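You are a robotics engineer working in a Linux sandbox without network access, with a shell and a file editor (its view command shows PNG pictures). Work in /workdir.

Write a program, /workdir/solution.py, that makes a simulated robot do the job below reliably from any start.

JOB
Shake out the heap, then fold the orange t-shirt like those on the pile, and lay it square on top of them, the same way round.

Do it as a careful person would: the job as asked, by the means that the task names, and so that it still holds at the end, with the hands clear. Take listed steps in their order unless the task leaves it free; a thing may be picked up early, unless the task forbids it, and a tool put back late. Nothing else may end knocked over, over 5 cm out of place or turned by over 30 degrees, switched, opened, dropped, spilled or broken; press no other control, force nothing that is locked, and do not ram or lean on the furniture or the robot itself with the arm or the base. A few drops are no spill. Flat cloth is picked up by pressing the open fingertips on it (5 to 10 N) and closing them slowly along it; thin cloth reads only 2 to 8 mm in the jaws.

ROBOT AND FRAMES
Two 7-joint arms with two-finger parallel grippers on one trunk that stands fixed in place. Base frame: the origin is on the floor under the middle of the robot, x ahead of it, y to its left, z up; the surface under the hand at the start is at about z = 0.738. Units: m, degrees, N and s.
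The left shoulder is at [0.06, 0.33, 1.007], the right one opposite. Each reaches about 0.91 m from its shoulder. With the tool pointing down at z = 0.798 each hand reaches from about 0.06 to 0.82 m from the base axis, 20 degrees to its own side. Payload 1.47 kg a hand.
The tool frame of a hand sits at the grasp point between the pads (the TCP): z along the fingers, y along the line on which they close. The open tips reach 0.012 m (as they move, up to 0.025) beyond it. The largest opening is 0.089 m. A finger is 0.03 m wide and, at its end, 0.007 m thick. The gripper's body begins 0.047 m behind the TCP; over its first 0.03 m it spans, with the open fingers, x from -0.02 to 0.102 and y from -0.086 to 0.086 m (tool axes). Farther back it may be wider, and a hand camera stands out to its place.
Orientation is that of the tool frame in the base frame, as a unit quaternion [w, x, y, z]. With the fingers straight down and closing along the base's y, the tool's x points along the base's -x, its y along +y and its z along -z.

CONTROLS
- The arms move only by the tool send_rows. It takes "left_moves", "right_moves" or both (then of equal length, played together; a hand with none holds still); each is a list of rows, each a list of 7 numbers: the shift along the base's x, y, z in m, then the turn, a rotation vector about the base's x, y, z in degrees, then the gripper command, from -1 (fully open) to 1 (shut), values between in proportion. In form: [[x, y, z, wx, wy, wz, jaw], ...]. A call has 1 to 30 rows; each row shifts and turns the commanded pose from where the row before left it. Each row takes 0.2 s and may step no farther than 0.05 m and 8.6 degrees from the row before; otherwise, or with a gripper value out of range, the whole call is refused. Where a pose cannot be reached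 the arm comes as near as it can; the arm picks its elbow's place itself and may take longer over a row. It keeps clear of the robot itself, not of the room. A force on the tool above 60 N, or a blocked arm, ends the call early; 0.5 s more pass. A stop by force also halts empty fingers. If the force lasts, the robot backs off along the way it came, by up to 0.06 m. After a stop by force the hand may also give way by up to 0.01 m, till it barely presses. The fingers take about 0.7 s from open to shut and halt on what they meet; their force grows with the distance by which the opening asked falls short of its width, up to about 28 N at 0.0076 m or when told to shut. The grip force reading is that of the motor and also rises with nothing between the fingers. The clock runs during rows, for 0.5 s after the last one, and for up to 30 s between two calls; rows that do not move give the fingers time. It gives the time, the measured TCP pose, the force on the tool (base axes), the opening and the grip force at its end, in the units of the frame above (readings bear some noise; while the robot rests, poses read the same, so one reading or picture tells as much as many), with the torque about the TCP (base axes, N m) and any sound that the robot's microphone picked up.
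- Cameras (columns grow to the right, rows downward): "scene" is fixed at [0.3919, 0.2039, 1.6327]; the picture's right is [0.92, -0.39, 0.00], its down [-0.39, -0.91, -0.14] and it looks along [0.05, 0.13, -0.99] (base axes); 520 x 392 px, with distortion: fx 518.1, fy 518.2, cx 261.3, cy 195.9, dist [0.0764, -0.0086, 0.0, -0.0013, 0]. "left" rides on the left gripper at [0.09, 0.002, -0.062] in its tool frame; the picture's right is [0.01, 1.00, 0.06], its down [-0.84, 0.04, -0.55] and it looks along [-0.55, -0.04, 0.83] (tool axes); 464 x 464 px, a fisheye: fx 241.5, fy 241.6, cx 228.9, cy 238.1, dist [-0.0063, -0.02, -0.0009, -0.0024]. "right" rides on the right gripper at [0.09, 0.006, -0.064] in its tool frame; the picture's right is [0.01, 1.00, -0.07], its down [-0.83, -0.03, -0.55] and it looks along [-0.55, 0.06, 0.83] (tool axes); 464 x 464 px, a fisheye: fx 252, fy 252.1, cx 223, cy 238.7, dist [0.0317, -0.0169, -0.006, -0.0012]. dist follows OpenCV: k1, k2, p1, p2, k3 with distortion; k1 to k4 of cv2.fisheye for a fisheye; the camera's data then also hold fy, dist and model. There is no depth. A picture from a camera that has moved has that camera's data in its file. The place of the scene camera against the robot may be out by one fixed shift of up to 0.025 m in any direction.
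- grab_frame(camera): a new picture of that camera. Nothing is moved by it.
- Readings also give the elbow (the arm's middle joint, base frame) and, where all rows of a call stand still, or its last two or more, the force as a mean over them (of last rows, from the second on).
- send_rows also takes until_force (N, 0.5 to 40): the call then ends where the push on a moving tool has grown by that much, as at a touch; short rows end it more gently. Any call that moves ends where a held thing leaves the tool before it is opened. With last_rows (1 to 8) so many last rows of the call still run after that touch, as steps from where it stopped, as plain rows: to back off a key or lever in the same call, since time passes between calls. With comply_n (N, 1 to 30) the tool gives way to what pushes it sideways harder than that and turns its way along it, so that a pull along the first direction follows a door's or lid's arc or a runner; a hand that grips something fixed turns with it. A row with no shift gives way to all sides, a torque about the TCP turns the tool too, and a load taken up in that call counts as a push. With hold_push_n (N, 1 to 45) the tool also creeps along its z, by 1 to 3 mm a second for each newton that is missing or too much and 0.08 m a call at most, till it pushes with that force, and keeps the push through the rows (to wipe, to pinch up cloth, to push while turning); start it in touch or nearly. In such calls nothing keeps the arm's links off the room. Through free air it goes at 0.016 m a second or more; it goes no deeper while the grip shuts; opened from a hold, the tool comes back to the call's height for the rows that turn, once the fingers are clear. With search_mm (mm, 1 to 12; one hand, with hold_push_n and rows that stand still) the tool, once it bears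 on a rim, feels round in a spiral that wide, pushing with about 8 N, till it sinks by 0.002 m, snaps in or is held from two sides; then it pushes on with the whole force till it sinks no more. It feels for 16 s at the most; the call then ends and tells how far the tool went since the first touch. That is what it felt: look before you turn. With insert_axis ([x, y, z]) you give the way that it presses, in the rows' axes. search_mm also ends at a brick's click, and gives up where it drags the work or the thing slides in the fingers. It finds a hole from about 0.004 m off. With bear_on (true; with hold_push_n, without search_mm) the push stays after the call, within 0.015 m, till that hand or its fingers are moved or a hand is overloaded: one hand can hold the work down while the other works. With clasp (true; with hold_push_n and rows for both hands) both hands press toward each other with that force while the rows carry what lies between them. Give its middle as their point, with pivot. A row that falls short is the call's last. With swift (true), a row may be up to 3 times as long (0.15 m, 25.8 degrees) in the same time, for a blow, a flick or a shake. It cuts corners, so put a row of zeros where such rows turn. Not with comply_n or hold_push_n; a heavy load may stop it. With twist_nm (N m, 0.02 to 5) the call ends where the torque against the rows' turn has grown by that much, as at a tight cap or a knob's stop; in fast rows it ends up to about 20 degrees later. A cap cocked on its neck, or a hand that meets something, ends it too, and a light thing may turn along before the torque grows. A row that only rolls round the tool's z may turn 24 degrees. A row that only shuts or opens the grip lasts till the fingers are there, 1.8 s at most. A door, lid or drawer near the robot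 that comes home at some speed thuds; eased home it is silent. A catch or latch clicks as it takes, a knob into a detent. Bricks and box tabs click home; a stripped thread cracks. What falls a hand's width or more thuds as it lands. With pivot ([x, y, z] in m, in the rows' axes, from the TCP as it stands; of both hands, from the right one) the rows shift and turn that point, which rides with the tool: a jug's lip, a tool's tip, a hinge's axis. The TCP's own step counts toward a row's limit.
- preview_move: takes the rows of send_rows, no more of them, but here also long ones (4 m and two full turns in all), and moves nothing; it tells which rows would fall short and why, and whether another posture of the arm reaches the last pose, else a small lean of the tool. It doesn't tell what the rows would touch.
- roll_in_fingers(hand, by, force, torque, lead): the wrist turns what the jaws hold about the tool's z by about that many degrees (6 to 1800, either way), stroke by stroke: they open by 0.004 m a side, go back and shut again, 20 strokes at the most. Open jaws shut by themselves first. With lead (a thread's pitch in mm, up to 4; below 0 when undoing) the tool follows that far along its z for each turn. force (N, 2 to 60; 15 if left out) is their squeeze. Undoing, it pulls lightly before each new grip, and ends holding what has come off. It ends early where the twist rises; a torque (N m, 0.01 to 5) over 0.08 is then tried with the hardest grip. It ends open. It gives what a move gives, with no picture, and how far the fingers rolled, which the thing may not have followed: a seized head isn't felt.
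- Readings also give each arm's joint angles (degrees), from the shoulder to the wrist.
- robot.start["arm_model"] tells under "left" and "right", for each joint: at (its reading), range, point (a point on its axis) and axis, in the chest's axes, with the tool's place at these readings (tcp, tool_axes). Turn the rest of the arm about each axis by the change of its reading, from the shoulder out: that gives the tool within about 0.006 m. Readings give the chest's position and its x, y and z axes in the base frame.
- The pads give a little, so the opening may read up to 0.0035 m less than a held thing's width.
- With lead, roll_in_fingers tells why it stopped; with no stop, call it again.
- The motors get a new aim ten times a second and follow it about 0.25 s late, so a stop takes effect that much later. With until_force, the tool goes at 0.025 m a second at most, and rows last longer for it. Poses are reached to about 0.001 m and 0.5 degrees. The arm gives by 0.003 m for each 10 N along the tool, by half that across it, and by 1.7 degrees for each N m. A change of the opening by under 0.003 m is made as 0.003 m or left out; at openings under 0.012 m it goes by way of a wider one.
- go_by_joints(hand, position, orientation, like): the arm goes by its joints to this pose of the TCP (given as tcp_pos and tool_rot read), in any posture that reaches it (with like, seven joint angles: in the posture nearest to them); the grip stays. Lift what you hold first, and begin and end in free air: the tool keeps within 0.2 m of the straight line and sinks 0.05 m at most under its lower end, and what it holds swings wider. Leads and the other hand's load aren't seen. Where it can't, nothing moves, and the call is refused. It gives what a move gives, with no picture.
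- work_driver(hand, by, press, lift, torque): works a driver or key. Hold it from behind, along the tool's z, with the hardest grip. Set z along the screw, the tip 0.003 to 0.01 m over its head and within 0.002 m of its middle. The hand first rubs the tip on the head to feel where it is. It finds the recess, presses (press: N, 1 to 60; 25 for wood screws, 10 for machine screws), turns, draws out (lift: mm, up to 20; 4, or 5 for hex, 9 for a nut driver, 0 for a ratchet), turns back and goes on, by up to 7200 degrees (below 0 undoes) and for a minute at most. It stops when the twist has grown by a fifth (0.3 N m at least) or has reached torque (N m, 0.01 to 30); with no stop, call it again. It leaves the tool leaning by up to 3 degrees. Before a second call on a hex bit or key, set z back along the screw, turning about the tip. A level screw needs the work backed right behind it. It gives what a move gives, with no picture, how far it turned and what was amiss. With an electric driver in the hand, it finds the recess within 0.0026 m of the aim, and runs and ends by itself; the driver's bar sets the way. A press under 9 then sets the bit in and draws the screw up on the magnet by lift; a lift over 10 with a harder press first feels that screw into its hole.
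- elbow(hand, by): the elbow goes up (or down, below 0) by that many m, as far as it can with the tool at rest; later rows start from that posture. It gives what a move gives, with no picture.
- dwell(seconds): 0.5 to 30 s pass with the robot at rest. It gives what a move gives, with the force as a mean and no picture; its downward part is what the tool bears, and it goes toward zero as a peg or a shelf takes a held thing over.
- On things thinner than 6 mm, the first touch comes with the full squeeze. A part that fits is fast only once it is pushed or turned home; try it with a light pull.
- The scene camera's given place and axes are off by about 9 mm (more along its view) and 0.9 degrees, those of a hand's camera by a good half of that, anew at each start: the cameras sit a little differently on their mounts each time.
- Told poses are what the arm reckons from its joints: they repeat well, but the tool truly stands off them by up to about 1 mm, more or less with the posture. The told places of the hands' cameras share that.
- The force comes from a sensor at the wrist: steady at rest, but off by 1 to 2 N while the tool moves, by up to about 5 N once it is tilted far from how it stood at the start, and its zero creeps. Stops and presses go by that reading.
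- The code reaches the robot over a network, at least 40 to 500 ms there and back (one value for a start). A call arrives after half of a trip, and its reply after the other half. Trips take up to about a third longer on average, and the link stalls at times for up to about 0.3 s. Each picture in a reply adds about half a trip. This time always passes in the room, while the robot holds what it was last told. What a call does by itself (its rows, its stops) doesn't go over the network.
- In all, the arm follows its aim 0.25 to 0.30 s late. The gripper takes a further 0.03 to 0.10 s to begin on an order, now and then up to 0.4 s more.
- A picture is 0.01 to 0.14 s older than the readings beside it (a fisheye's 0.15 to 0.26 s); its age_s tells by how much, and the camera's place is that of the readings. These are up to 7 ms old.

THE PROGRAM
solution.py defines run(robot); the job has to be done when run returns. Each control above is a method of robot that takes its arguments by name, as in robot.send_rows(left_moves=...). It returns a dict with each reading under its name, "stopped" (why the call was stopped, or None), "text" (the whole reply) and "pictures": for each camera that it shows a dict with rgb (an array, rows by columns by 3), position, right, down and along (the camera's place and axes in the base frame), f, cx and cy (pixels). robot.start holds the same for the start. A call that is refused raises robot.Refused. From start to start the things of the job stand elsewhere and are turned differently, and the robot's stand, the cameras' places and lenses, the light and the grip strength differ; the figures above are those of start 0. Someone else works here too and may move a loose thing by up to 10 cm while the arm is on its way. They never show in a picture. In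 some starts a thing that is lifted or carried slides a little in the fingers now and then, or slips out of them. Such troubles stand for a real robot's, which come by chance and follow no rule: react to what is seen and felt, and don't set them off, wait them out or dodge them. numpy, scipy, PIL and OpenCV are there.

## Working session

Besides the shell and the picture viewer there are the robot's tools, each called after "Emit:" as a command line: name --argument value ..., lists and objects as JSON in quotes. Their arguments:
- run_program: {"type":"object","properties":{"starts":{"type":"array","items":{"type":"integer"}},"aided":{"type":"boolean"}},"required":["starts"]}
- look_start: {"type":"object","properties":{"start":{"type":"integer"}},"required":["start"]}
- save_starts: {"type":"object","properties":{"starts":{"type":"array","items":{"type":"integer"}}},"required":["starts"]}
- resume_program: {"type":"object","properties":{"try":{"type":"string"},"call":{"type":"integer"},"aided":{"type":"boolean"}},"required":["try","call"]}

Start 0 reads:
time_s: 0.0
left_tcp_pos: [0.4252, 0.4789, 1.0414]
left_tool_rot: [0.0, 0.0, 1.0, 0.0]
left_ft_force: [0.0, 0.0, 0.0]
left_ft_torque: [0.0, 0.0, 0.0]
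left_grip_width: 0.0887
left_finger_force: 0.1
left_joint angles: [-79.6, -26.2, 47.2, 120.8, 19.3, 78.4, 140.4]
left_elbow: [0.08, 0.2273, 1.286]
right_tcp_pos: [0.4628, 0.0063, 1.0748]
right_tool_rot: [0.0, 0.0, 1.0, 0.0]
right_ft_force: [0.0, 0.0, 0.0]
right_ft_torque: [0.0, 0.0, 0.0]
right_grip_width: 0.0887
right_finger_force: 0.0
right_joint angles: [31.9, 9.4, 9.0, 88.0, -1.5, 82.8, -139.1]
right_elbow: [0.1399, -0.2711, 1.2881]
chest position: [0.0, 0.0002, 1.007]
chest axes: [[1.0, 0.0, 0.0], [0.0, 1.0, 0.0], [0.0, 0.0, 1.0]]
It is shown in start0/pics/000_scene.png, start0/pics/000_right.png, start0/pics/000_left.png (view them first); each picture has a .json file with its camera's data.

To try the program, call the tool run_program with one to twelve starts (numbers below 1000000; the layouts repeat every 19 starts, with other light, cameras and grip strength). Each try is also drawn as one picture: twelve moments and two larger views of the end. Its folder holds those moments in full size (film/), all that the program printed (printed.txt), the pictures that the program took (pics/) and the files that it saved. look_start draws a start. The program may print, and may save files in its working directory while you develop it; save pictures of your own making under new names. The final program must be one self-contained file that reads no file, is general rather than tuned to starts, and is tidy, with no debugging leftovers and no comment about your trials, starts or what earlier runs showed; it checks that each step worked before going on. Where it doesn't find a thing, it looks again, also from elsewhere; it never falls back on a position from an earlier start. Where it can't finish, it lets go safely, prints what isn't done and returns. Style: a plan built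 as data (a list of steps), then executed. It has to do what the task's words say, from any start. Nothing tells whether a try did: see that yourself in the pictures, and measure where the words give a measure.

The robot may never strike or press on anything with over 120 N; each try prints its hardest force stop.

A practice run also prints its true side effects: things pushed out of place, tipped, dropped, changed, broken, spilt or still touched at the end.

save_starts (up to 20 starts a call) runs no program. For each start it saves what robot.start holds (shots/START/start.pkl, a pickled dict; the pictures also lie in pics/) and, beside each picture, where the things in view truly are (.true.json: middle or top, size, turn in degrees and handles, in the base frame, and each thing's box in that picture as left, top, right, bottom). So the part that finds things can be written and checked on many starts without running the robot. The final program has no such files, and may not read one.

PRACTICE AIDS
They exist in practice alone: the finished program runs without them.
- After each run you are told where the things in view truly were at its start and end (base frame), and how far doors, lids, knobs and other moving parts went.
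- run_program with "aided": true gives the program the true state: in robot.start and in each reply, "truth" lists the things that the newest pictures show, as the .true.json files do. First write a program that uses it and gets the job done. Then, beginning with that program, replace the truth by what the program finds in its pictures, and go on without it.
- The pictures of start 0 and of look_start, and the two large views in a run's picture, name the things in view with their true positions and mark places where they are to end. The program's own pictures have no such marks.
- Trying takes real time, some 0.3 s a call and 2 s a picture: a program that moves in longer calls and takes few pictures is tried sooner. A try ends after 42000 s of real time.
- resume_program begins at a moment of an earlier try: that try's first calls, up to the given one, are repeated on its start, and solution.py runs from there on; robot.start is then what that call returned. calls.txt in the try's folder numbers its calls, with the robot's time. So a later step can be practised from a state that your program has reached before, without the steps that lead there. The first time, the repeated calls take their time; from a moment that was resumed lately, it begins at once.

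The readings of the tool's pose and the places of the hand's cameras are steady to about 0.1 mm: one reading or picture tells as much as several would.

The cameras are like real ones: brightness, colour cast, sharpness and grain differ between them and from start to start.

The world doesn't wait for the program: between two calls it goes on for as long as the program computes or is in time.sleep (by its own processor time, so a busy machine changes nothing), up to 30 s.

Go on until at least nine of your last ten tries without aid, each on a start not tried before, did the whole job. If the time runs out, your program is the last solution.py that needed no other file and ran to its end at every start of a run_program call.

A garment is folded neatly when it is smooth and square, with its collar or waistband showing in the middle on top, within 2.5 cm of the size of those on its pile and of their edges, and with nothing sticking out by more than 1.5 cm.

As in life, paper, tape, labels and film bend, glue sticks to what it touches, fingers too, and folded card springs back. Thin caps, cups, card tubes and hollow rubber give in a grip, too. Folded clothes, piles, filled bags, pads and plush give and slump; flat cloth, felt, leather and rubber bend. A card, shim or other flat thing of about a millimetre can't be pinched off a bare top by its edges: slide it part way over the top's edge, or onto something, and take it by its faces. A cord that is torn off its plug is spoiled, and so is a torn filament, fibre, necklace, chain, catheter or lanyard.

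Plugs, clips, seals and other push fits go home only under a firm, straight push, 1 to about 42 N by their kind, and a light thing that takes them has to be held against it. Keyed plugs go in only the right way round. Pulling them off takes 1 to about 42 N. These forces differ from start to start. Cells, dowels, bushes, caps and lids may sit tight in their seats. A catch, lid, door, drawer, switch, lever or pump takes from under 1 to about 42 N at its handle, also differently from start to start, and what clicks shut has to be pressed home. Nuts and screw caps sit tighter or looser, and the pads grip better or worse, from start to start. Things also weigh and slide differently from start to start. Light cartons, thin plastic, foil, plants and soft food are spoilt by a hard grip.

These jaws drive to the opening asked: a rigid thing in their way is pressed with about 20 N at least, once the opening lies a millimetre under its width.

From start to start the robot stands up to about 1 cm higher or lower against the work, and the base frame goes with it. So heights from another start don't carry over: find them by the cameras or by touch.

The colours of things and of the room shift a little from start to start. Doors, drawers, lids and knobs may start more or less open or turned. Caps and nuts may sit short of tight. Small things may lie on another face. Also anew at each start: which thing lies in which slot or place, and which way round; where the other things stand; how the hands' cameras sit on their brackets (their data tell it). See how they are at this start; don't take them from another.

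```bash
cd /workdir && ls -laR . | head -50 && cat start0/pics/*.json && nproc && free -g && python3 -c "import cv2, numpy, scipy; print(cv2.__version__, numpy.__version__, scipy.__version__)"
```

```text
.:
total 16
drwxr-xr-x  4 agent agent 4096 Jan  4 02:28 .
drwxr-xr-x 22 root  root  4096 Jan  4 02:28 ..
drwxr-xr-x  2 agent agent 4096 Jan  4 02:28 pics
drwxr-xr-x  3 agent agent 4096 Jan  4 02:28 start0

./pics:
total 8
drwxr-xr-x 2 agent agent 4096 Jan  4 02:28 .
drwxr-xr-x 4 agent agent 4096 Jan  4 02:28 ..

./start0:
total 12
drwxr-xr-x 3 agent agent 4096 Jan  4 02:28 .
drwxr-xr-x 4 agent agent 4096 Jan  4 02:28 ..
drwxr-xr-x 2 agent agent 4096 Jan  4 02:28 pics

./start0/pics:
total 872
drwxr-xr-x 2 agent agent   4096 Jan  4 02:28 .
drwxr-xr-x 3 agent agent   4096 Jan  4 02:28 ..
-rw-r--r-- 1 agent agent    275 Jan  1  1970 000_left.json
-rw-r--r-- 1 agent agent 277984 Jan  1  1970 000_left.png
-rw-r--r-- 1 agent agent    276 Jan  1  1970 000_right.json
-rw-r--r-- 1 agent agent 290649 Jan  1  1970 000_right.png
-rw-r--r-- 1 agent agent    272 Jan  1  1970 000_scene.json
-rw-r--r-- 1 agent agent 301669 Jan  1  1970 000_scene.png
{"position": [0.3345, 0.4814, 1.103], "right": [-0.0076, 0.9983, -0.0584], "down": [0.8363, 0.0383, 0.547], "along": [0.5483, -0.0446, -0.8352], "f": 241.5, "cx": 228.9, "cy": 238.1, "fy": 241.6, "dist": [-0.0063, -0.02, -0.0009, -0.0024], "model": "fisheye", "age_s": 0.181}{"position": [0.3725, 0.0122, 1.1398], "right": [-0.0084, 0.9975, 0.0701], "down": [0.8334, -0.0317, 0.5518], "along": [0.5526, 0.0631, -0.8311], "f": 252.0, "cx": 223.0, "cy": 238.7, "fy": 252.1, "dist": [0.0317, -0.0169, -0.006, -0.0012], "model": "fisheye", "age_s": 0.197}{"position": [0.3919, 0.2039, 1.6327], "right": [0.9192, -0.3938, 0.0], "down": [-0.39, -0.9105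, -0.1374], "along": [0.0541, 0.1263, -0.9905], "f": 518.1, "cx": 261.3, "cy": 195.9, "fy": 518.2, "dist": [0.0764, -0.0086, 0.0, -0.0013, 0], "model": "radial", "age_s": 0.095}2
               total        used        free      shared  buff/cache   available
Mem:               3           0           3           0           0           3
Swap:              0           0           0
4.12.0 2.3.5 1.16.1
```

View /workdir/start0/pics/000_scene.png

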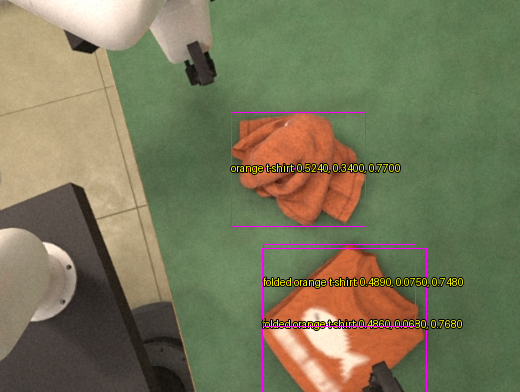

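View /workdir/start0/pics/000_right.png

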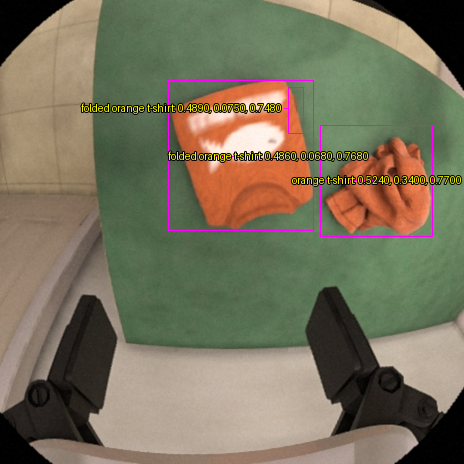

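View /workdir/start0/pics/000_left.png

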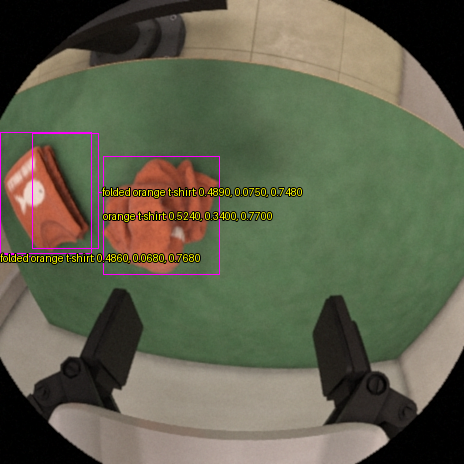

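Emit:
save_starts --starts '[0,1,2,3,4,5,6,7,8,9,10,11,12,13,14,15,16,17,18]'

```text
shots/0: start.pkl, pics/000_scene.true.json, pics/000_right.true.json, pics/000_left.true.json
shots/1: start.pkl, pics/000_scene.true.json, pics/000_right.true.json, pics/000_left.true.json
shots/2: start.pkl, pics/000_scene.true.json, pics/000_right.true.json, pics/000_left.true.json
shots/3: start.pkl, pics/000_scene.true.json, pics/000_right.true.json, pics/000_left.true.json
shots/4: start.pkl, pics/000_scene.true.json, pics/000_right.true.json, pics/000_left.true.json
shots/5: start.pkl, pics/000_scene.true.json, pics/000_right.true.json, pics/000_left.true.json
shots/6: start.pkl, pics/000_scene.true.json, pics/000_right.true.json, pics/000_left.true.json
shots/7: start.pkl, pics/000_scene.true.json, pics/000_right.true.json, pics/000_left.true.json
shots/8: start.pkl, pics/000_scene.true.json, pics/000_right.true.json, pics/000_left.true.json
shots/9: start.pkl, pics/000_scene.true.json, pics/000_right.true.json, pics/000_left.true.json
shots/10: start.pkl, pics/000_scene.true.json, pics/000_right.true.json, pics/000_left.true.json
shots/11: start.pkl, pics/000_scene.true.json, pics/000_right.true.json, pics/000_left.true.json
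shots/12: start.pkl, pics/000_scene.true.json, pics/000_right.true.json, pics/000_left.true.json
shots/13: start.pkl, pics/000_scene.true.json, pics/000_right.true.json, pics/000_left.true.json
shots/14: start.pkl, pics/000_scene.true.json, pics/000_right.true.json, pics/000_left.true.json
shots/15: start.pkl, pics/000_scene.true.json, pics/000_right.true.json, pics/000_left.true.json
shots/16: start.pkl, pics/000_scene.true.json, pics/000_right.true.json, pics/000_left.true.json
shots/17: start.pkl, pics/000_scene.true.json, pics/000_right.true.json, pics/000_left.true.json
shots/18: start.pkl, pics/000_scene.true.json, pics/000_right.true.json, pics/000_left.true.json
```

```bash
cd /workdir && ls shots/0/pics && cat shots/0/pics/000_scene.true.json && python3 -c "
import pickle, json, numpy as np, cv2
d=pickle.load(open('shots/0/start.pkl','rb'))
for k,v in d.items():
    if k!='pictures': print(k, v)
for k,v in d['pictures'].items():
    print(k, {a:(b if a!='rgb' else b.shape) for a,b in v.items()})
ims=[]
for i in range(19):
    d=pickle.load(open(f'shots/{i}/start.pkl','rb'))
    im=d['pictures']['scene']['rgb'][:,:,::-1].copy()
    print(i, im.shape, d['pictures']['scene']['position'], d['pictures']['scene']['f'], d['left_tcp_pos'], d['right_tcp_pos'])
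    im=cv2.resize(im,(520,392))
    cv2.putText(im,str(i),(10,30),0,1,(0,255,255),2)
    ims.append(im)
    print('   ',open(f'shots/{i}/pics/000_scene.true.json').read().replace('\n','').replace('  ',''))
ims.append(ims[0]*0)
cv2.imwrite('/tmp/all.png',np.vstack([np.hstack(ims[i:i+4]) for i in range(0,20,4)]))
"
```

```text
000_left.json
000_left.png
000_left.true.json
000_right.json
000_right.png
000_right.true.json
000_scene.json
000_scene.png
000_scene.true.json
{"time_s": 0.0, "things": [{"name": "orange t-shirt", "centre": [0.524, 0.34, 0.77], "corners": [[0.431, 0.403, 0.742], [0.558, 0.218, 0.747], [0.617, 0.285, 0.74], [0.466, 0.447, 0.742]], "top_z": 0.849, "own_corners": [[0.446, 0.345, 0.74], [0.518, 0.346, 0.74], [0.562, 0.237, 0.739], [0.479, 0.423, 0.739]], "lies_open": 0.21, "neck": [0.605, 0.308, 0.743], "box": [231, 112, 365, 226]}, {"name": "folded orange t-shirt", "centre": [0.486, 0.068, 0.768], "corners": [[0.357, 0.101, 0.768], [0.397, -0.033, 0.768], [0.597, 0.003, 0.774], [0.544, 0.182, 0.776]], "top_z": 0.779, "box": [262, 248, 426, 395]}, {"name": "folded orange t-shirt", "centre": [0.489, 0.075, 0.748], "corners": [[0.363, 0.114, 0.751], [0.397, -0.021, 0.75], [0.597, 0.006, 0.755], [0.553, 0.186, 0.756]], "top_z": 0.758, "box": [263, 244, 415, 326]}]}stopped None
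text time_s: 0.0
left_tcp_pos: [0.4252, 0.4789, 1.0414]
left_tool_rot: [0.0, 0.0, 1.0, 0.0]
left_ft_force: [0.0, 0.0, 0.0]
left_ft_torque: [0.0, 0.0, 0.0]
left_grip_width: 0.0887
left_finger_force: 0.1
left_joint angles: [-79.6, -26.2, 47.2, 120.8, 19.3, 78.4, 140.4]
left_elbow: [0.08, 0.2273, 1.286]
right_tcp_pos: [0.4628, 0.0063, 1.0748]
right_tool_rot: [0.0, 0.0, 1.0, 0.0]
right_ft_force: [0.0, 0.0, 0.0]
right_ft_torque: [0.0, 0.0, 0.0]
right_grip_width: 0.0887
right_finger_force: 0.0
right_joint angles: [31.9, 9.4, 9.0, 88.0, -1.5, 82.8, -139.1]
right_elbow: [0.1399, -0.2711, 1.2881]
chest position: [0.0, 0.0002, 1.007]
chest axes: [[1.0, 0.0, 0.0], [0.0, 1.0, 0.0], [0.0, 0.0, 1.0]]
time_s 0.0
left_tcp_pos [0.4252, 0.4789, 1.0414]
left_tool_rot [0.0, 0.0, 1.0, 0.0]
left_ft_force [0.0, 0.0, 0.0]
left_ft_torque [0.0, 0.0, 0.0]
left_grip_width 0.0887
left_finger_force 0.1
left_joint angles [-79.6, -26.2, 47.2, 120.8, 19.3, 78.4, 140.4]
left_elbow [0.08, 0.2273, 1.286]
right_tcp_pos [0.4628, 0.0063, 1.0748]
right_tool_rot [0.0, 0.0, 1.0, 0.0]
right_ft_force [0.0, 0.0, 0.0]
right_ft_torque [0.0, 0.0, 0.0]
right_grip_width 0.0887
right_finger_force 0.0
right_joint angles [31.9, 9.4, 9.0, 88.0, -1.5, 82.8, -139.1]
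right_elbow [0.1399, -0.2711, 1.2881]
chest position [0.0, 0.0002, 1.007]
chest axes [[1.0, 0.0, 0.0], [0.0, 1.0, 0.0], [0.0, 0.0, 1.0]]
arm_model {'left': {'at': [-79.64, -26.2, 47.23, 120.78, 19.29, 78.36, 140.44], 'range': [[-175.0, 175.0], [-116.0, 118.0], [-175.0, 175.0], [-3.0, 181.0], [-175.0, 175.0], [-95.0, 178.0], [-175.0, 175.0]], 'point': [[0.06, 0.33, 0.0], [0.06, 0.33, 0.0], [0.0367, 0.2028, 0.2629], [0.0804, 0.2273, 0.2786], [0.3668, 0.4305, 0.2812], [0.3668, 0.4305, 0.2812], [0.4253, 0.479, 0.1842]], 'axis': [[0.0, 0.0, -1.0], [-0.9837, 0.1799, 0.0], [0.0794, 0.4343, -0.8973], [-0.5495, 0.7701, 0.3241], [-0.7552, -0.6237, 0.2017], [-0.6367, 0.7711, 0.0006], [0.0003, -0.0005, 1.0]], 'slides': [False, False, False, False, False, False, False], 'tcp': [0.4253, 0.479, 0.0344], 'tool_axes': [[-1.0, 0.0003, 0.0003], [0.0003, 1.0, 0.0005], [-0.0003, 0.0005, -1.0]]}, 'right': {'at': [31.86, 9.37, 8.96, 87.96, -1.47, 82.76, -139.1], 'range': [[-175.0, 175.0], [-116.0, 118.0], [-175.0, 175.0], [-3.0, 181.0], [-175.0, 175.0], [-95.0, 178.0], [-175.0, 175.0]], 'point': [[0.06, -0.33, 0.0], [0.06, -0.33, 0.0], [0.1005, -0.3048, 0.2891], [0.1397, -0.2709, 0.2806], [0.4052, -0.0436, 0.3145], [0.4052, -0.0436, 0.3145], [0.4627, 0.0062, 0.2175]], 'axis': [[0.0, 0.0, 1.0], [-0.5279, 0.8493, 0.0], [0.1383, 0.0859, 0.9867], [-0.652, 0.7578, 0.0254], [0.75, 0.6494, -0.1257], [-0.6546, 0.756, -0.0001], [0.0003, 0.0001, -1.0]], 'slides': [False, False, False, False, False, False, False], 'tcp': [0.4627, 0.0062, 0.0677], 'tool_axes': [[-1.0, 0.0002, -0.0003], [0.0002, 1.0, 0.0001], [0.0003, 0.0001, -1.0]]}}
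scene {'position': array([0.3919, 0.2039, 1.6327]), 'right': array([ 0.9192, -0.3938,  0.    ]), 'down': array([-0.39  , -0.9105, -0.1374]), 'along': array([ 0.0541,  0.1263, -0.9905]), 'f': 518.1, 'cx': 261.3, 'cy': 195.9, 'fy': 518.2, 'dist': array([ 0.0764, -0.0086,  0.    , -0.0013,  0.    ]), 'model': 'radial', 'age_s': 0.095, 'rgb': (392, 520, 3)}
right {'position': array([0.3725, 0.0122, 1.1398]), 'right': array([-0.0084,  0.9975,  0.0701]), 'down': array([ 0.8334, -0.0317,  0.5518]), 'along': array([ 0.5526,  0.0631, -0.8311]), 'f': 252.0, 'cx': 223.0, 'cy': 238.7, 'fy': 252.1, 'dist': array([ 0.0317, -0.0169, -0.006 , -0.0012]), 'model': 'fisheye', 'age_s': 0.197, 'rgb': (464, 464, 3)}
left {'position': array([0.3345, 0.4814, 1.103 ]), 'right': array([-0.0076,  0.9983, -0.0584]), 'down': array([0.8363, 0.0383, 0.547 ]), 'along': array([ 0.5483, -0.0446, -0.8352]), 'f': 241.5, 'cx': 228.9, 'cy': 238.1, 'fy': 241.6, 'dist': array([-0.0063, -0.02  , -0.0009, -0.0024]), 'model': 'fisheye', 'age_s': 0.181, 'rgb': (464, 464, 3)}
0 (392, 520, 3) [0.3919 0.2039 1.6327] 518.1 [0.4252, 0.4789, 1.0414] [0.4628, 0.0063, 1.0748]
    {"time_s": 0.0, "things": [{"name": "orange t-shirt", "centre": [0.524, 0.34, 0.77], "corners": [[0.431, 0.403, 0.742], [0.558, 0.218, 0.747], [0.617, 0.285, 0.74], [0.466, 0.447, 0.742]], "top_z": 0.849, "own_corners": [[0.446, 0.345, 0.74], [0.518, 0.346, 0.74], [0.562, 0.237, 0.739], [0.479, 0.423, 0.739]], "lies_open": 0.21, "neck": [0.605, 0.308, 0.743], "box": [231, 112, 365, 226]}, {"name": "folded orange t-shirt", "centre": [0.486, 0.068, 0.768], "corners": [[0.357, 0.101, 0.768], [0.397, -0.033, 0.768], [0.597, 0.003, 0.774], [0.544, 0.182, 0.776]], "top_z": 0.779, "box": [262, 248, 426, 395]}, {"name": "folded orange t-shirt", "centre":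 [0.489, 0.075, 0.748], "corners": [[0.363, 0.114, 0.751], [0.397, -0.021, 0.75], [0.597, 0.006, 0.755], [0.553, 0.186, 0.756]], "top_z": 0.758, "box": [263, 244, 415, 326]}]}
1 (392, 520, 3) [0.2276 0.1751 1.6037] 528.5 [0.3578, 0.4181, 1.0935] [0.46, 0.0535, 1.0165]
    {"time_s": 0.0, "things": [{"name": "orange t-shirt", "centre": [0.48, 0.391, 0.784], "corners": [[0.374, 0.421, 0.752], [0.478, 0.298, 0.756], [0.583, 0.381, 0.756], [0.475, 0.511, 0.761]], "top_z": 0.866, "own_corners": [[0.473, 0.347, 0.751], [0.453, 0.398, 0.751], [0.471, 0.507, 0.75], [0.537, 0.351, 0.75]], "lies_open": 0.19, "neck": [0.481, 0.421, 0.806], "box": [204, 143, 331, 245]}, {"name": "folded orange t-shirt", "centre": [0.44, 0.143, 0.779], "corners": [[0.323, 0.207, 0.779], [0.328, 0.068, 0.779], [0.531, 0.052, 0.785], [0.525, 0.238, 0.786]], "top_z": 0.79, "box": [288, 235, 458, 402]}, {"name": "folded orange t-shirt", "centre": [0.445, 0.149, 0.759], "corners": [[0.333, 0.218, 0.762], [0.331, 0.079, 0.761], [0.532, 0.055, 0.766], [0.534, 0.24, 0.767]], "top_z": 0.769, "box": [286, 234, 377, 331]}]}
2 (392, 520, 3) [0.3928 0.3857 1.6576] 528.5 [0.3597, 0.5304, 1.1172] [0.4627, 0.0154, 1.0418]
    {"time_s": 0.0, "things": [{"name": "orange t-shirt", "centre": [0.425, 0.317, 0.777], "corners": [[0.332, 0.304, 0.764], [0.498, 0.21, 0.754], [0.525, 0.368, 0.752], [0.417, 0.427, 0.756]], "top_z": 0.839, "own_corners": [[0.487, 0.31, 0.751], [0.462, 0.292, 0.751], [0.425, 0.234, 0.751], [0.423, 0.4, 0.751]], "lies_open": 0.22, "neck": [0.373, 0.266, 0.764], "box": [146, 216, 287, 343]}, {"name": "folded orange t-shirt", "centre": [0.44, 0.075, 0.779], "corners": [[0.308, 0.081, 0.78], [0.374, -0.042, 0.779], [0.562, 0.035, 0.785], [0.474, 0.199, 0.787]], "top_z": 0.79, "box": [84, 73, 236, 220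]}, {"name": "folded orange t-shirt", "centre": [0.442, 0.083, 0.759], "corners": [[0.311, 0.096, 0.762], [0.371, -0.03, 0.761], [0.562, 0.038, 0.766], [0.481, 0.205, 0.767]], "top_z": 0.77, "box": [97, 136, 238, 226]}]}
3 (392, 520, 3) [0.4708 0.4347 1.624 ] 528.5 [0.4452, 0.4948, 1.0139] [0.5183, 0.0131, 1.0422]
    {"time_s": 0.0, "things": [{"name": "orange t-shirt", "centre": [0.424, 0.315, 0.768], "corners": [[0.313, 0.335, 0.739], [0.351, 0.239, 0.758], [0.516, 0.263, 0.742], [0.468, 0.396, 0.735]], "top_z": 0.862, "own_corners": [[0.399, 0.257, 0.734], [0.407, 0.298, 0.734], [0.48, 0.309, 0.734], [0.466, 0.228, 0.734]], "lies_open": 0.19, "neck": [0.431, 0.382, 0.734], "box": [174, 256, 304, 383]}, {"name": "folded orange t-shirt", "centre": [0.409, 0.03, 0.762], "corners": [[0.294, 0.098, 0.763], [0.295, -0.042, 0.762], [0.497, -0.063, 0.768], [0.497, 0.123, 0.77]], "top_z": 0.773, "box": [79, 118, 226, 252]}, {"name": "folded orange t-shirt", "centre": [0.414, 0.036, 0.743], "corners": [[0.298, -0.03, 0.745], [0.498, -0.06, 0.749], [0.506, 0.124, 0.75], [0.304, 0.109, 0.746]], "top_z": 0.753, "box": [83, 187, 225, 259]}]}
4 (392, 520, 3) [0.176  0.2134 1.6102] 533.8 [0.3771, 0.5008, 1.0486] [0.4616, 0.0282, 1.0514]
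    {"time_s": 0.0, "things": [{"name": "orange t-shirt", "centre": [0.437, 0.426, 0.769], "corners": [[0.346, 0.395, 0.761], [0.519, 0.349, 0.746], [0.534, 0.436, 0.747], [0.366, 0.506, 0.743]], "top_z": 0.846, "own_corners": [[0.447, 0.373, 0.74], [0.42, 0.418, 0.74], [0.44, 0.478, 0.739], [0.518, 0.372, 0.739]], "lies_open": 0.19, "neck": [0.443, 0.486, 0.764], "box": [187, 139, 318, 238]}, {"name": "folded orange t-shirt", "centre": [0.418, 0.063, 0.768], "corners": [[0.292, 0.105, 0.768], [0.321, -0.031, 0.768], [0.524, -0.01, 0.774], [0.485, 0.171, 0.776]], "top_z": 0.779, "box": [365, 245, 515, 395]}, {"name": "folded orange t-shirt", "centre": [0.422, 0.07, 0.748], "corners": [[0.3, 0.118, 0.751], [0.322, -0.019, 0.75], [0.524, -0.008, 0.755], [0.494, 0.175, 0.756]], "top_z": 0.758, "box": [358, 243, 427, 363]}]}
5 (392, 520, 3) [0.3013 0.2533 1.6381] 528.5 [0.389, 0.5094, 1.0691] [0.463, 0.009, 1.0319]
    {"time_s": 0.0, "things": [{"name": "orange t-shirt", "centre": [0.474, 0.322, 0.775], "corners": [[0.387, 0.302, 0.749], [0.543, 0.235, 0.744], [0.547, 0.386, 0.746], [0.432, 0.396, 0.77]], "top_z": 0.853, "own_corners": [[0.482, 0.288, 0.741], [0.505, 0.311, 0.741], [0.534, 0.381, 0.74], [0.551, 0.248, 0.744]], "lies_open": 0.17, "neck": [0.456, 0.385, 0.745], "box": [165, 92, 275, 210]}, {"name": "folded orange t-shirt", "centre": [0.401, -0.004, 0.769], "corners": [[0.283, 0.057, 0.769], [0.292, -0.082, 0.768], [0.495, -0.091, 0.774], [0.483, 0.094, 0.776]], "top_z": 0.779, "box": [359, 125, 481, 266]}, {"name": "folded orange t-shirt", "centre": [0.406, 0.003, 0.749], "corners": [[0.292, 0.069, 0.752], [0.294, -0.07, 0.751], [0.496, -0.088, 0.755], [0.492, 0.097, 0.756]], "top_z": 0.759, "box": [355, 127, 439, 259]}]}
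6 (392, 520, 3) [0.3363 0.212  1.6147] 528.5 [0.4087, 0.4938, 1.0384] [0.3907, 0.0327, 1.0624]
    {"time_s": 0.0, "things": [{"name": "orange t-shirt", "centre": [0.537, 0.315, 0.775], "corners": [[0.467, 0.394, 0.767], [0.497, 0.237, 0.751], [0.597, 0.212, 0.779], [0.573, 0.395, 0.748]], "top_z": 0.841, "own_corners": [[0.586, 0.234, 0.744], [0.558, 0.271, 0.744], [0.558, 0.392, 0.743], [0.588, 0.269, 0.773]], "lies_open": 0.17, "neck": [0.53, 0.364, 0.759], "box": [203, 113, 340, 206]}, {"name": "folded orange t-shirt", "centre": [0.588, 0.031, 0.772], "corners": [[0.456, 0.011, 0.772], [0.545, -0.097, 0.772], [0.715, 0.014, 0.778], [0.598, 0.158, 0.78]], "top_z": 0.783, "box": [371, 127, 513, 276]}, {"name": "folded orange t-shirt", "centre": [0.588, 0.039, 0.752], "corners": [[0.457, 0.026, 0.755], [0.54, -0.086, 0.754], [0.714, 0.017, 0.759], [0.604, 0.165, 0.76]], "top_z": 0.762, "box": [366, 131, 442, 272]}]}
7 (392, 520, 3) [0.2655 0.257  1.6659] 523.2 [0.3712, 0.5227, 1.1146] [0.463, 0.0003, 1.0173]
    {"time_s": 0.0, "things": [{"name": "orange t-shirt", "centre": [0.449, 0.378, 0.774], "corners": [[0.35, 0.42, 0.744], [0.522, 0.28, 0.746], [0.551, 0.329, 0.745], [0.399, 0.495, 0.75]], "top_z": 0.853, "own_corners": [[0.528, 0.385, 0.743], [0.456, 0.374, 0.743], [0.397, 0.475, 0.743], [0.505, 0.303, 0.743]], "lies_open": 0.2, "neck": [0.365, 0.398, 0.747], "box": [174, 108, 317, 208]}, {"name": "folded orange t-shirt", "centre": [0.47, -0.006, 0.772], "corners": [[0.355, -0.076, 0.771], [0.557, -0.101, 0.777], [0.56, 0.085, 0.779], [0.357, 0.064, 0.772]], "top_z": 0.782, "box": [392, 171, 526, 327]}, {"name": "folded orange t-shirt", "centre": [0.476, 0.0, 0.752], "corners": [[0.358, -0.064, 0.754], [0.558, -0.098, 0.758], [0.569, 0.086, 0.759], [0.367, 0.075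, 0.755]], "top_z": 0.762, "box": [386, 170, 458, 276]}]}
8 (392, 520, 3) [0.5911 0.1286 1.565 ] 528.5 [0.3924, 0.5069, 1.0973] [0.4551, 0.0852, 1.025]
    {"time_s": 0.0, "things": [{"name": "orange t-shirt", "centre": [0.486, 0.363, 0.772], "corners": [[0.371, 0.414, 0.763], [0.462, 0.281, 0.748], [0.585, 0.324, 0.747], [0.493, 0.465, 0.756]], "top_z": 0.831, "own_corners": [[0.56, 0.378, 0.745], [0.492, 0.387, 0.745], [0.406, 0.407, 0.789], [0.538, 0.294, 0.744]], "lies_open": 0.19, "neck": [0.397, 0.407, 0.749], "box": [260, 241, 377, 397]}, {"name": "folded orange t-shirt", "centre": [0.492, 0.043, 0.773], "corners": [[0.364, 0.002, 0.773], [0.555, -0.07, 0.779], [0.601, 0.11, 0.781], [0.399, 0.137, 0.773]], "top_z": 0.784, "box": [130, 377, 188, 403]}, {"name": "folded orange t-shirt", "centre": [0.499, 0.047, 0.753], "corners": [[0.37, 0.012, 0.755], [0.556, -0.067, 0.76], [0.61, 0.11, 0.761], [0.411, 0.145, 0.756]], "top_z": 0.763, "box": [177, 382, 195, 403]}]}
9 (392, 520, 3) [0.2841 0.1047 1.6102] 528.5 [0.4456, 0.4694, 1.0884] [0.4626, 0.0078, 1.0547]
    {"time_s": 0.0, "things": [{"name": "orange t-shirt", "centre": [0.486, 0.336, 0.774], "corners": [[0.393, 0.389, 0.743], [0.547, 0.231, 0.745], [0.582, 0.276, 0.745], [0.45, 0.458, 0.75]], "top_z": 0.853, "own_corners": [[0.565, 0.334, 0.743], [0.493, 0.331, 0.743], [0.446, 0.439, 0.743], [0.534, 0.255, 0.743]], "lies_open": 0.2, "neck": [0.405, 0.366, 0.747], "box": [216, 151, 349, 256]}, {"name": "folded orange t-shirt", "centre": [0.439, 0.03, 0.771], "corners": [[0.31, -0.007, 0.771], [0.498, -0.085, 0.777], [0.55, 0.093, 0.779], [0.349, 0.127, 0.772]], "top_z": 0.782, "box": [284, 306, 447, 394]}, {"name": "folded orange t-shirt", "centre": [0.446, 0.034, 0.752], "corners": [[0.316, 0.003, 0.753], [0.499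, -0.082, 0.758], [0.559, 0.093, 0.759], [0.361, 0.135, 0.755]], "top_z": 0.762, "box": [288, 305, 422, 344]}]}
10 (392, 520, 3) [0.565  0.4528 1.6241] 528.5 [0.3974, 0.527, 1.1137] [0.4627, 0.003, 1.0502]
    {"time_s": 0.0, "things": [{"name": "orange t-shirt", "centre": [0.502, 0.372, 0.773], "corners": [[0.404, 0.429, 0.745], [0.542, 0.251, 0.749], [0.597, 0.322, 0.743], [0.437, 0.475, 0.745]], "top_z": 0.852, "own_corners": [[0.423, 0.371, 0.743], [0.495, 0.377, 0.743], [0.545, 0.271, 0.742], [0.452, 0.451, 0.742]], "lies_open": 0.21, "neck": [0.584, 0.345, 0.746], "box": [171, 271, 321, 384]}, {"name": "folded orange t-shirt", "centre": [0.398, 0.067, 0.771], "corners": [[0.267, 0.09, 0.771], [0.317, -0.04, 0.771], [0.514, 0.012, 0.776], [0.447, 0.186, 0.778]], "top_z": 0.781, "box": [92, 92, 229, 222]}, {"name": "folded orange t-shirt", "centre": [0.401, 0.075, 0.751], "corners": [[0.272, 0.104, 0.754], [0.316, -0.028, 0.753], [0.514, 0.015, 0.758], [0.455, 0.19, 0.759]], "top_z": 0.761, "box": [97, 130, 233, 230]}]}
11 (392, 520, 3) [0.2095 0.2506 1.6091] 528.5 [0.4059, 0.4545, 1.1057] [0.3875, 0.0546, 1.0951]
    {"time_s": 0.0, "things": [{"name": "orange t-shirt", "centre": [0.446, 0.392, 0.782], "corners": [[0.362, 0.436, 0.809], [0.427, 0.286, 0.759], [0.546, 0.335, 0.756], [0.483, 0.484, 0.751]], "top_z": 0.863, "own_corners": [[0.507, 0.387, 0.751], [0.458, 0.381, 0.751], [0.395, 0.421, 0.75], [0.504, 0.309, 0.75]], "lies_open": 0.18, "neck": [0.397, 0.373, 0.751], "box": [169, 150, 302, 245]}, {"name": "folded orange t-shirt", "centre": [0.504, 0.153, 0.779], "corners": [[0.387, 0.086, 0.779], [0.588, 0.056, 0.784], [0.595, 0.241, 0.786], [0.392, 0.225, 0.779]], "top_z": 0.789, "box": [312, 150, 458, 306]}, {"name": "folded orange t-shirt", "centre": [0.509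, 0.159, 0.759], "corners": [[0.391, 0.097, 0.761], [0.589, 0.058, 0.766], [0.605, 0.243, 0.766], [0.402, 0.236, 0.762]], "top_z": 0.769, "box": [307, 152, 355, 257]}]}
12 (392, 520, 3) [0.5819 0.3169 1.521 ] 533.8 [0.3749, 0.4025, 1.0668] [0.3885, 0.051, 1.049]
    {"time_s": 0.0, "things": [{"name": "orange t-shirt", "centre": [0.467, 0.289, 0.756], "corners": [[0.337, 0.306, 0.743], [0.437, 0.172, 0.738], [0.569, 0.304, 0.795], [0.492, 0.384, 0.735]], "top_z": 0.822, "own_corners": [[0.436, 0.22, 0.733], [0.388, 0.262, 0.733], [0.397, 0.366, 0.733], [0.503, 0.205, 0.733]], "lies_open": 0.24, "neck": [0.482, 0.363, 0.742], "box": [220, 259, 387, 393]}, {"name": "folded orange t-shirt", "centre": [0.549, 0.015, 0.762], "corners": [[0.423, 0.057, 0.762], [0.453, -0.079, 0.761], [0.656, -0.056, 0.767], [0.615, 0.125, 0.769]], "top_z": 0.772, "box": [27, 172, 203, 344]}, {"name": "folded orange t-shirt", "centre": [0.553, 0.023, 0.742], "corners": [[0.43, 0.07, 0.745], [0.454, -0.067, 0.744], [0.656, -0.053, 0.748], [0.623, 0.129, 0.749]], "top_z": 0.752, "box": [46, 224, 206, 351]}]}
13 (392, 520, 3) [0.1965 0.1186 1.5963] 533.8 [0.3859, 0.4629, 1.0828] [0.4626, 0.011, 1.0584]
    {"time_s": 0.0, "things": [{"name": "orange t-shirt", "centre": [0.466, 0.354, 0.769], "corners": [[0.36, 0.386, 0.737], [0.462, 0.261, 0.741], [0.569, 0.342, 0.741], [0.462, 0.474, 0.746]], "top_z": 0.851, "own_corners": [[0.457, 0.31, 0.736], [0.439, 0.361, 0.736], [0.458, 0.47, 0.735], [0.522, 0.313, 0.735]], "lies_open": 0.19, "neck": [0.467, 0.384, 0.791], "box": [195, 156, 325, 256]}, {"name": "folded orange t-shirt", "centre": [0.434, -0.008, 0.764], "corners": [[0.312, -0.063, 0.764], [0.509, -0.113, 0.77], [0.535, 0.072, 0.772], [0.331, 0.075, 0.764]], "top_z": 0.775, "box": [340, 292,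 512, 410]}, {"name": "folded orange t-shirt", "centre": [0.441, -0.002, 0.744], "corners": [[0.316, -0.052, 0.746], [0.51, -0.11, 0.751], [0.544, 0.072, 0.752], [0.342, 0.085, 0.747]], "top_z": 0.754, "box": [338, 291, 452, 378]}]}
14 (392, 520, 3) [0.2539 0.3045 1.5812] 523.2 [0.4428, 0.4633, 1.001] [0.3831, 0.0775, 1.0832]
    {"time_s": 0.0, "things": [{"name": "orange t-shirt", "centre": [0.469, 0.378, 0.769], "corners": [[0.368, 0.375, 0.743], [0.48, 0.271, 0.747], [0.577, 0.376, 0.747], [0.4, 0.493, 0.753]], "top_z": 0.823, "own_corners": [[0.471, 0.32, 0.742], [0.448, 0.371, 0.742], [0.454, 0.463, 0.742], [0.537, 0.335, 0.741]], "lies_open": 0.2, "neck": [0.463, 0.446, 0.759], "box": [133, 116, 273, 249]}, {"name": "folded orange t-shirt", "centre": [0.428, 0.065, 0.77], "corners": [[0.297, 0.086, 0.77], [0.348, -0.043, 0.77], [0.545, 0.011, 0.776], [0.476, 0.184, 0.778]], "top_z": 0.781, "box": [330, 126, 481, 279]}, {"name": "folded orange t-shirt", "centre": [0.431, 0.073, 0.75], "corners": [[0.302, 0.1, 0.753], [0.347, -0.031, 0.752], [0.544, 0.014, 0.757], [0.484, 0.189, 0.758]], "top_z": 0.76, "box": [324, 129, 394, 277]}]}
15 (392, 520, 3) [0.2804 0.2138 1.6079] 533.8 [0.4182, 0.4856, 1.0246] [0.3893, 0.0426, 1.0527]
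    {"time_s": 0.0, "things": [{"name": "orange t-shirt", "centre": [0.455, 0.41, 0.783], "corners": [[0.343, 0.417, 0.783], [0.483, 0.309, 0.758], [0.573, 0.386, 0.758], [0.44, 0.501, 0.762]], "top_z": 0.862, "own_corners": [[0.46, 0.34, 0.751], [0.467, 0.38, 0.751], [0.39, 0.461, 0.751], [0.563, 0.403, 0.751]], "lies_open": 0.2, "neck": [0.421, 0.462, 0.766], "box": [212, 107, 342, 228]}, {"name": "folded orange t-shirt", "centre": [0.417, 0.167, 0.779], "corners": [[0.289, 0.128, 0.779], [0.479, 0.054, 0.785], [0.526, 0.234, 0.787], [0.324, 0.262, 0.78]], "top_z": 0.79, "box": [265, 229, 433, 391]}, {"name": "folded orange t-shirt", "centre": [0.424, 0.172, 0.76], "corners": [[0.295, 0.138, 0.762], [0.48, 0.057, 0.766], [0.535, 0.234, 0.767], [0.336, 0.271, 0.763]], "top_z": 0.77, "box": [268, 228, 404, 277]}]}
16 (392, 520, 3) [0.6267 0.2858 1.6165] 529.2 [0.3772, 0.5176, 1.0995] [0.3901, 0.0344, 1.0779]
    {"time_s": 0.0, "things": [{"name": "orange t-shirt", "centre": [0.525, 0.361, 0.773], "corners": [[0.426, 0.358, 0.751], [0.611, 0.276, 0.754], [0.616, 0.449, 0.751], [0.46, 0.484, 0.758]], "top_z": 0.823, "own_corners": [[0.616, 0.449, 0.751], [0.565, 0.444, 0.751], [0.468, 0.474, 0.75], [0.59, 0.294, 0.75]], "lies_open": 0.24, "neck": [0.433, 0.371, 0.755], "box": [243, 241, 377, 382]}, {"name": "folded orange t-shirt", "centre": [0.522, 0.034, 0.779], "corners": [[0.392, 0.063, 0.779], [0.436, -0.069, 0.779], [0.635, -0.027, 0.785], [0.577, 0.15, 0.786]], "top_z": 0.79, "box": [26, 226, 164, 383]}, {"name": "folded orange t-shirt", "centre": [0.525, 0.042, 0.759], "corners": [[0.398, 0.077, 0.762], [0.435, -0.057, 0.761], [0.635, -0.024, 0.766], [0.585, 0.154, 0.767]], "top_z": 0.769, "box": [53, 232, 169, 384]}]}
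17 (392, 520, 3) [0.3126 0.2629 1.6218] 523.2 [0.3662, 0.5258, 1.08] [0.4561, 0.0743, 1.0529]
    {"time_s": 0.0, "things": [{"name": "orange t-shirt", "centre": [0.458, 0.369, 0.769], "corners": [[0.352, 0.398, 0.74], [0.559, 0.293, 0.747], [0.562, 0.353, 0.748], [0.391, 0.46, 0.744]], "top_z": 0.858, "own_corners": [[0.526, 0.392, 0.74], [0.466, 0.396, 0.761], [0.397, 0.441, 0.739], [0.541, 0.305, 0.739]], "lies_open": 0.18, "neck": [0.394, 0.385, 0.742], "box": [182, 92, 321, 186]}, {"name": "folded orange t-shirt", "centre": [0.501, 0.124, 0.767], "corners": [[0.386, 0.19, 0.768], [0.389, 0.05, 0.767], [0.592, 0.033, 0.773], [0.587, 0.219, 0.775]], "top_z": 0.778, "box": [317, 121, 469, 279]}, {"name": "folded orange t-shirt", "centre": [0.507, 0.131, 0.748], "corners": [[0.395, 0.201, 0.751], [0.392, 0.062, 0.75], [0.593, 0.036, 0.754], [0.597, 0.221, 0.755]], "top_z": 0.758, "box": [313, 119, 396, 223]}]}
18 (392, 520, 3) [0.5567 0.1962 1.5946] 518.1 [0.3462, 0.4801, 1.1174] [0.4537, 0.09, 1.0193]
    {"time_s": 0.0, "things": [{"name": "orange t-shirt", "centre": [0.487, 0.341, 0.777], "corners": [[0.392, 0.391, 0.747], [0.552, 0.238, 0.749], [0.585, 0.284, 0.749], [0.446, 0.461, 0.754]], "top_z": 0.857, "own_corners": [[0.566, 0.341, 0.747], [0.494, 0.336, 0.747], [0.443, 0.442, 0.747], [0.537, 0.261, 0.747]], "lies_open": 0.2, "neck": [0.405, 0.368, 0.751], "box": [255, 234, 372, 383]}, {"name": "folded orange t-shirt", "centre": [0.469, -0.024, 0.775], "corners": [[0.342, -0.069, 0.775], [0.535, -0.135, 0.781], [0.575, 0.047, 0.783], [0.372, 0.067, 0.776]], "top_z": 0.786, "box": [86, 361, 147, 394]}, {"name": "folded orange t-shirt", "centre": [0.475, -0.02, 0.755], "corners": [[0.348, -0.059, 0.757], [0.536, -0.132, 0.762], [0.584, 0.046, 0.763], [0.384, 0.076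, 0.758]], "top_z": 0.766, "box": [138, 357, 155, 394]}]}
```

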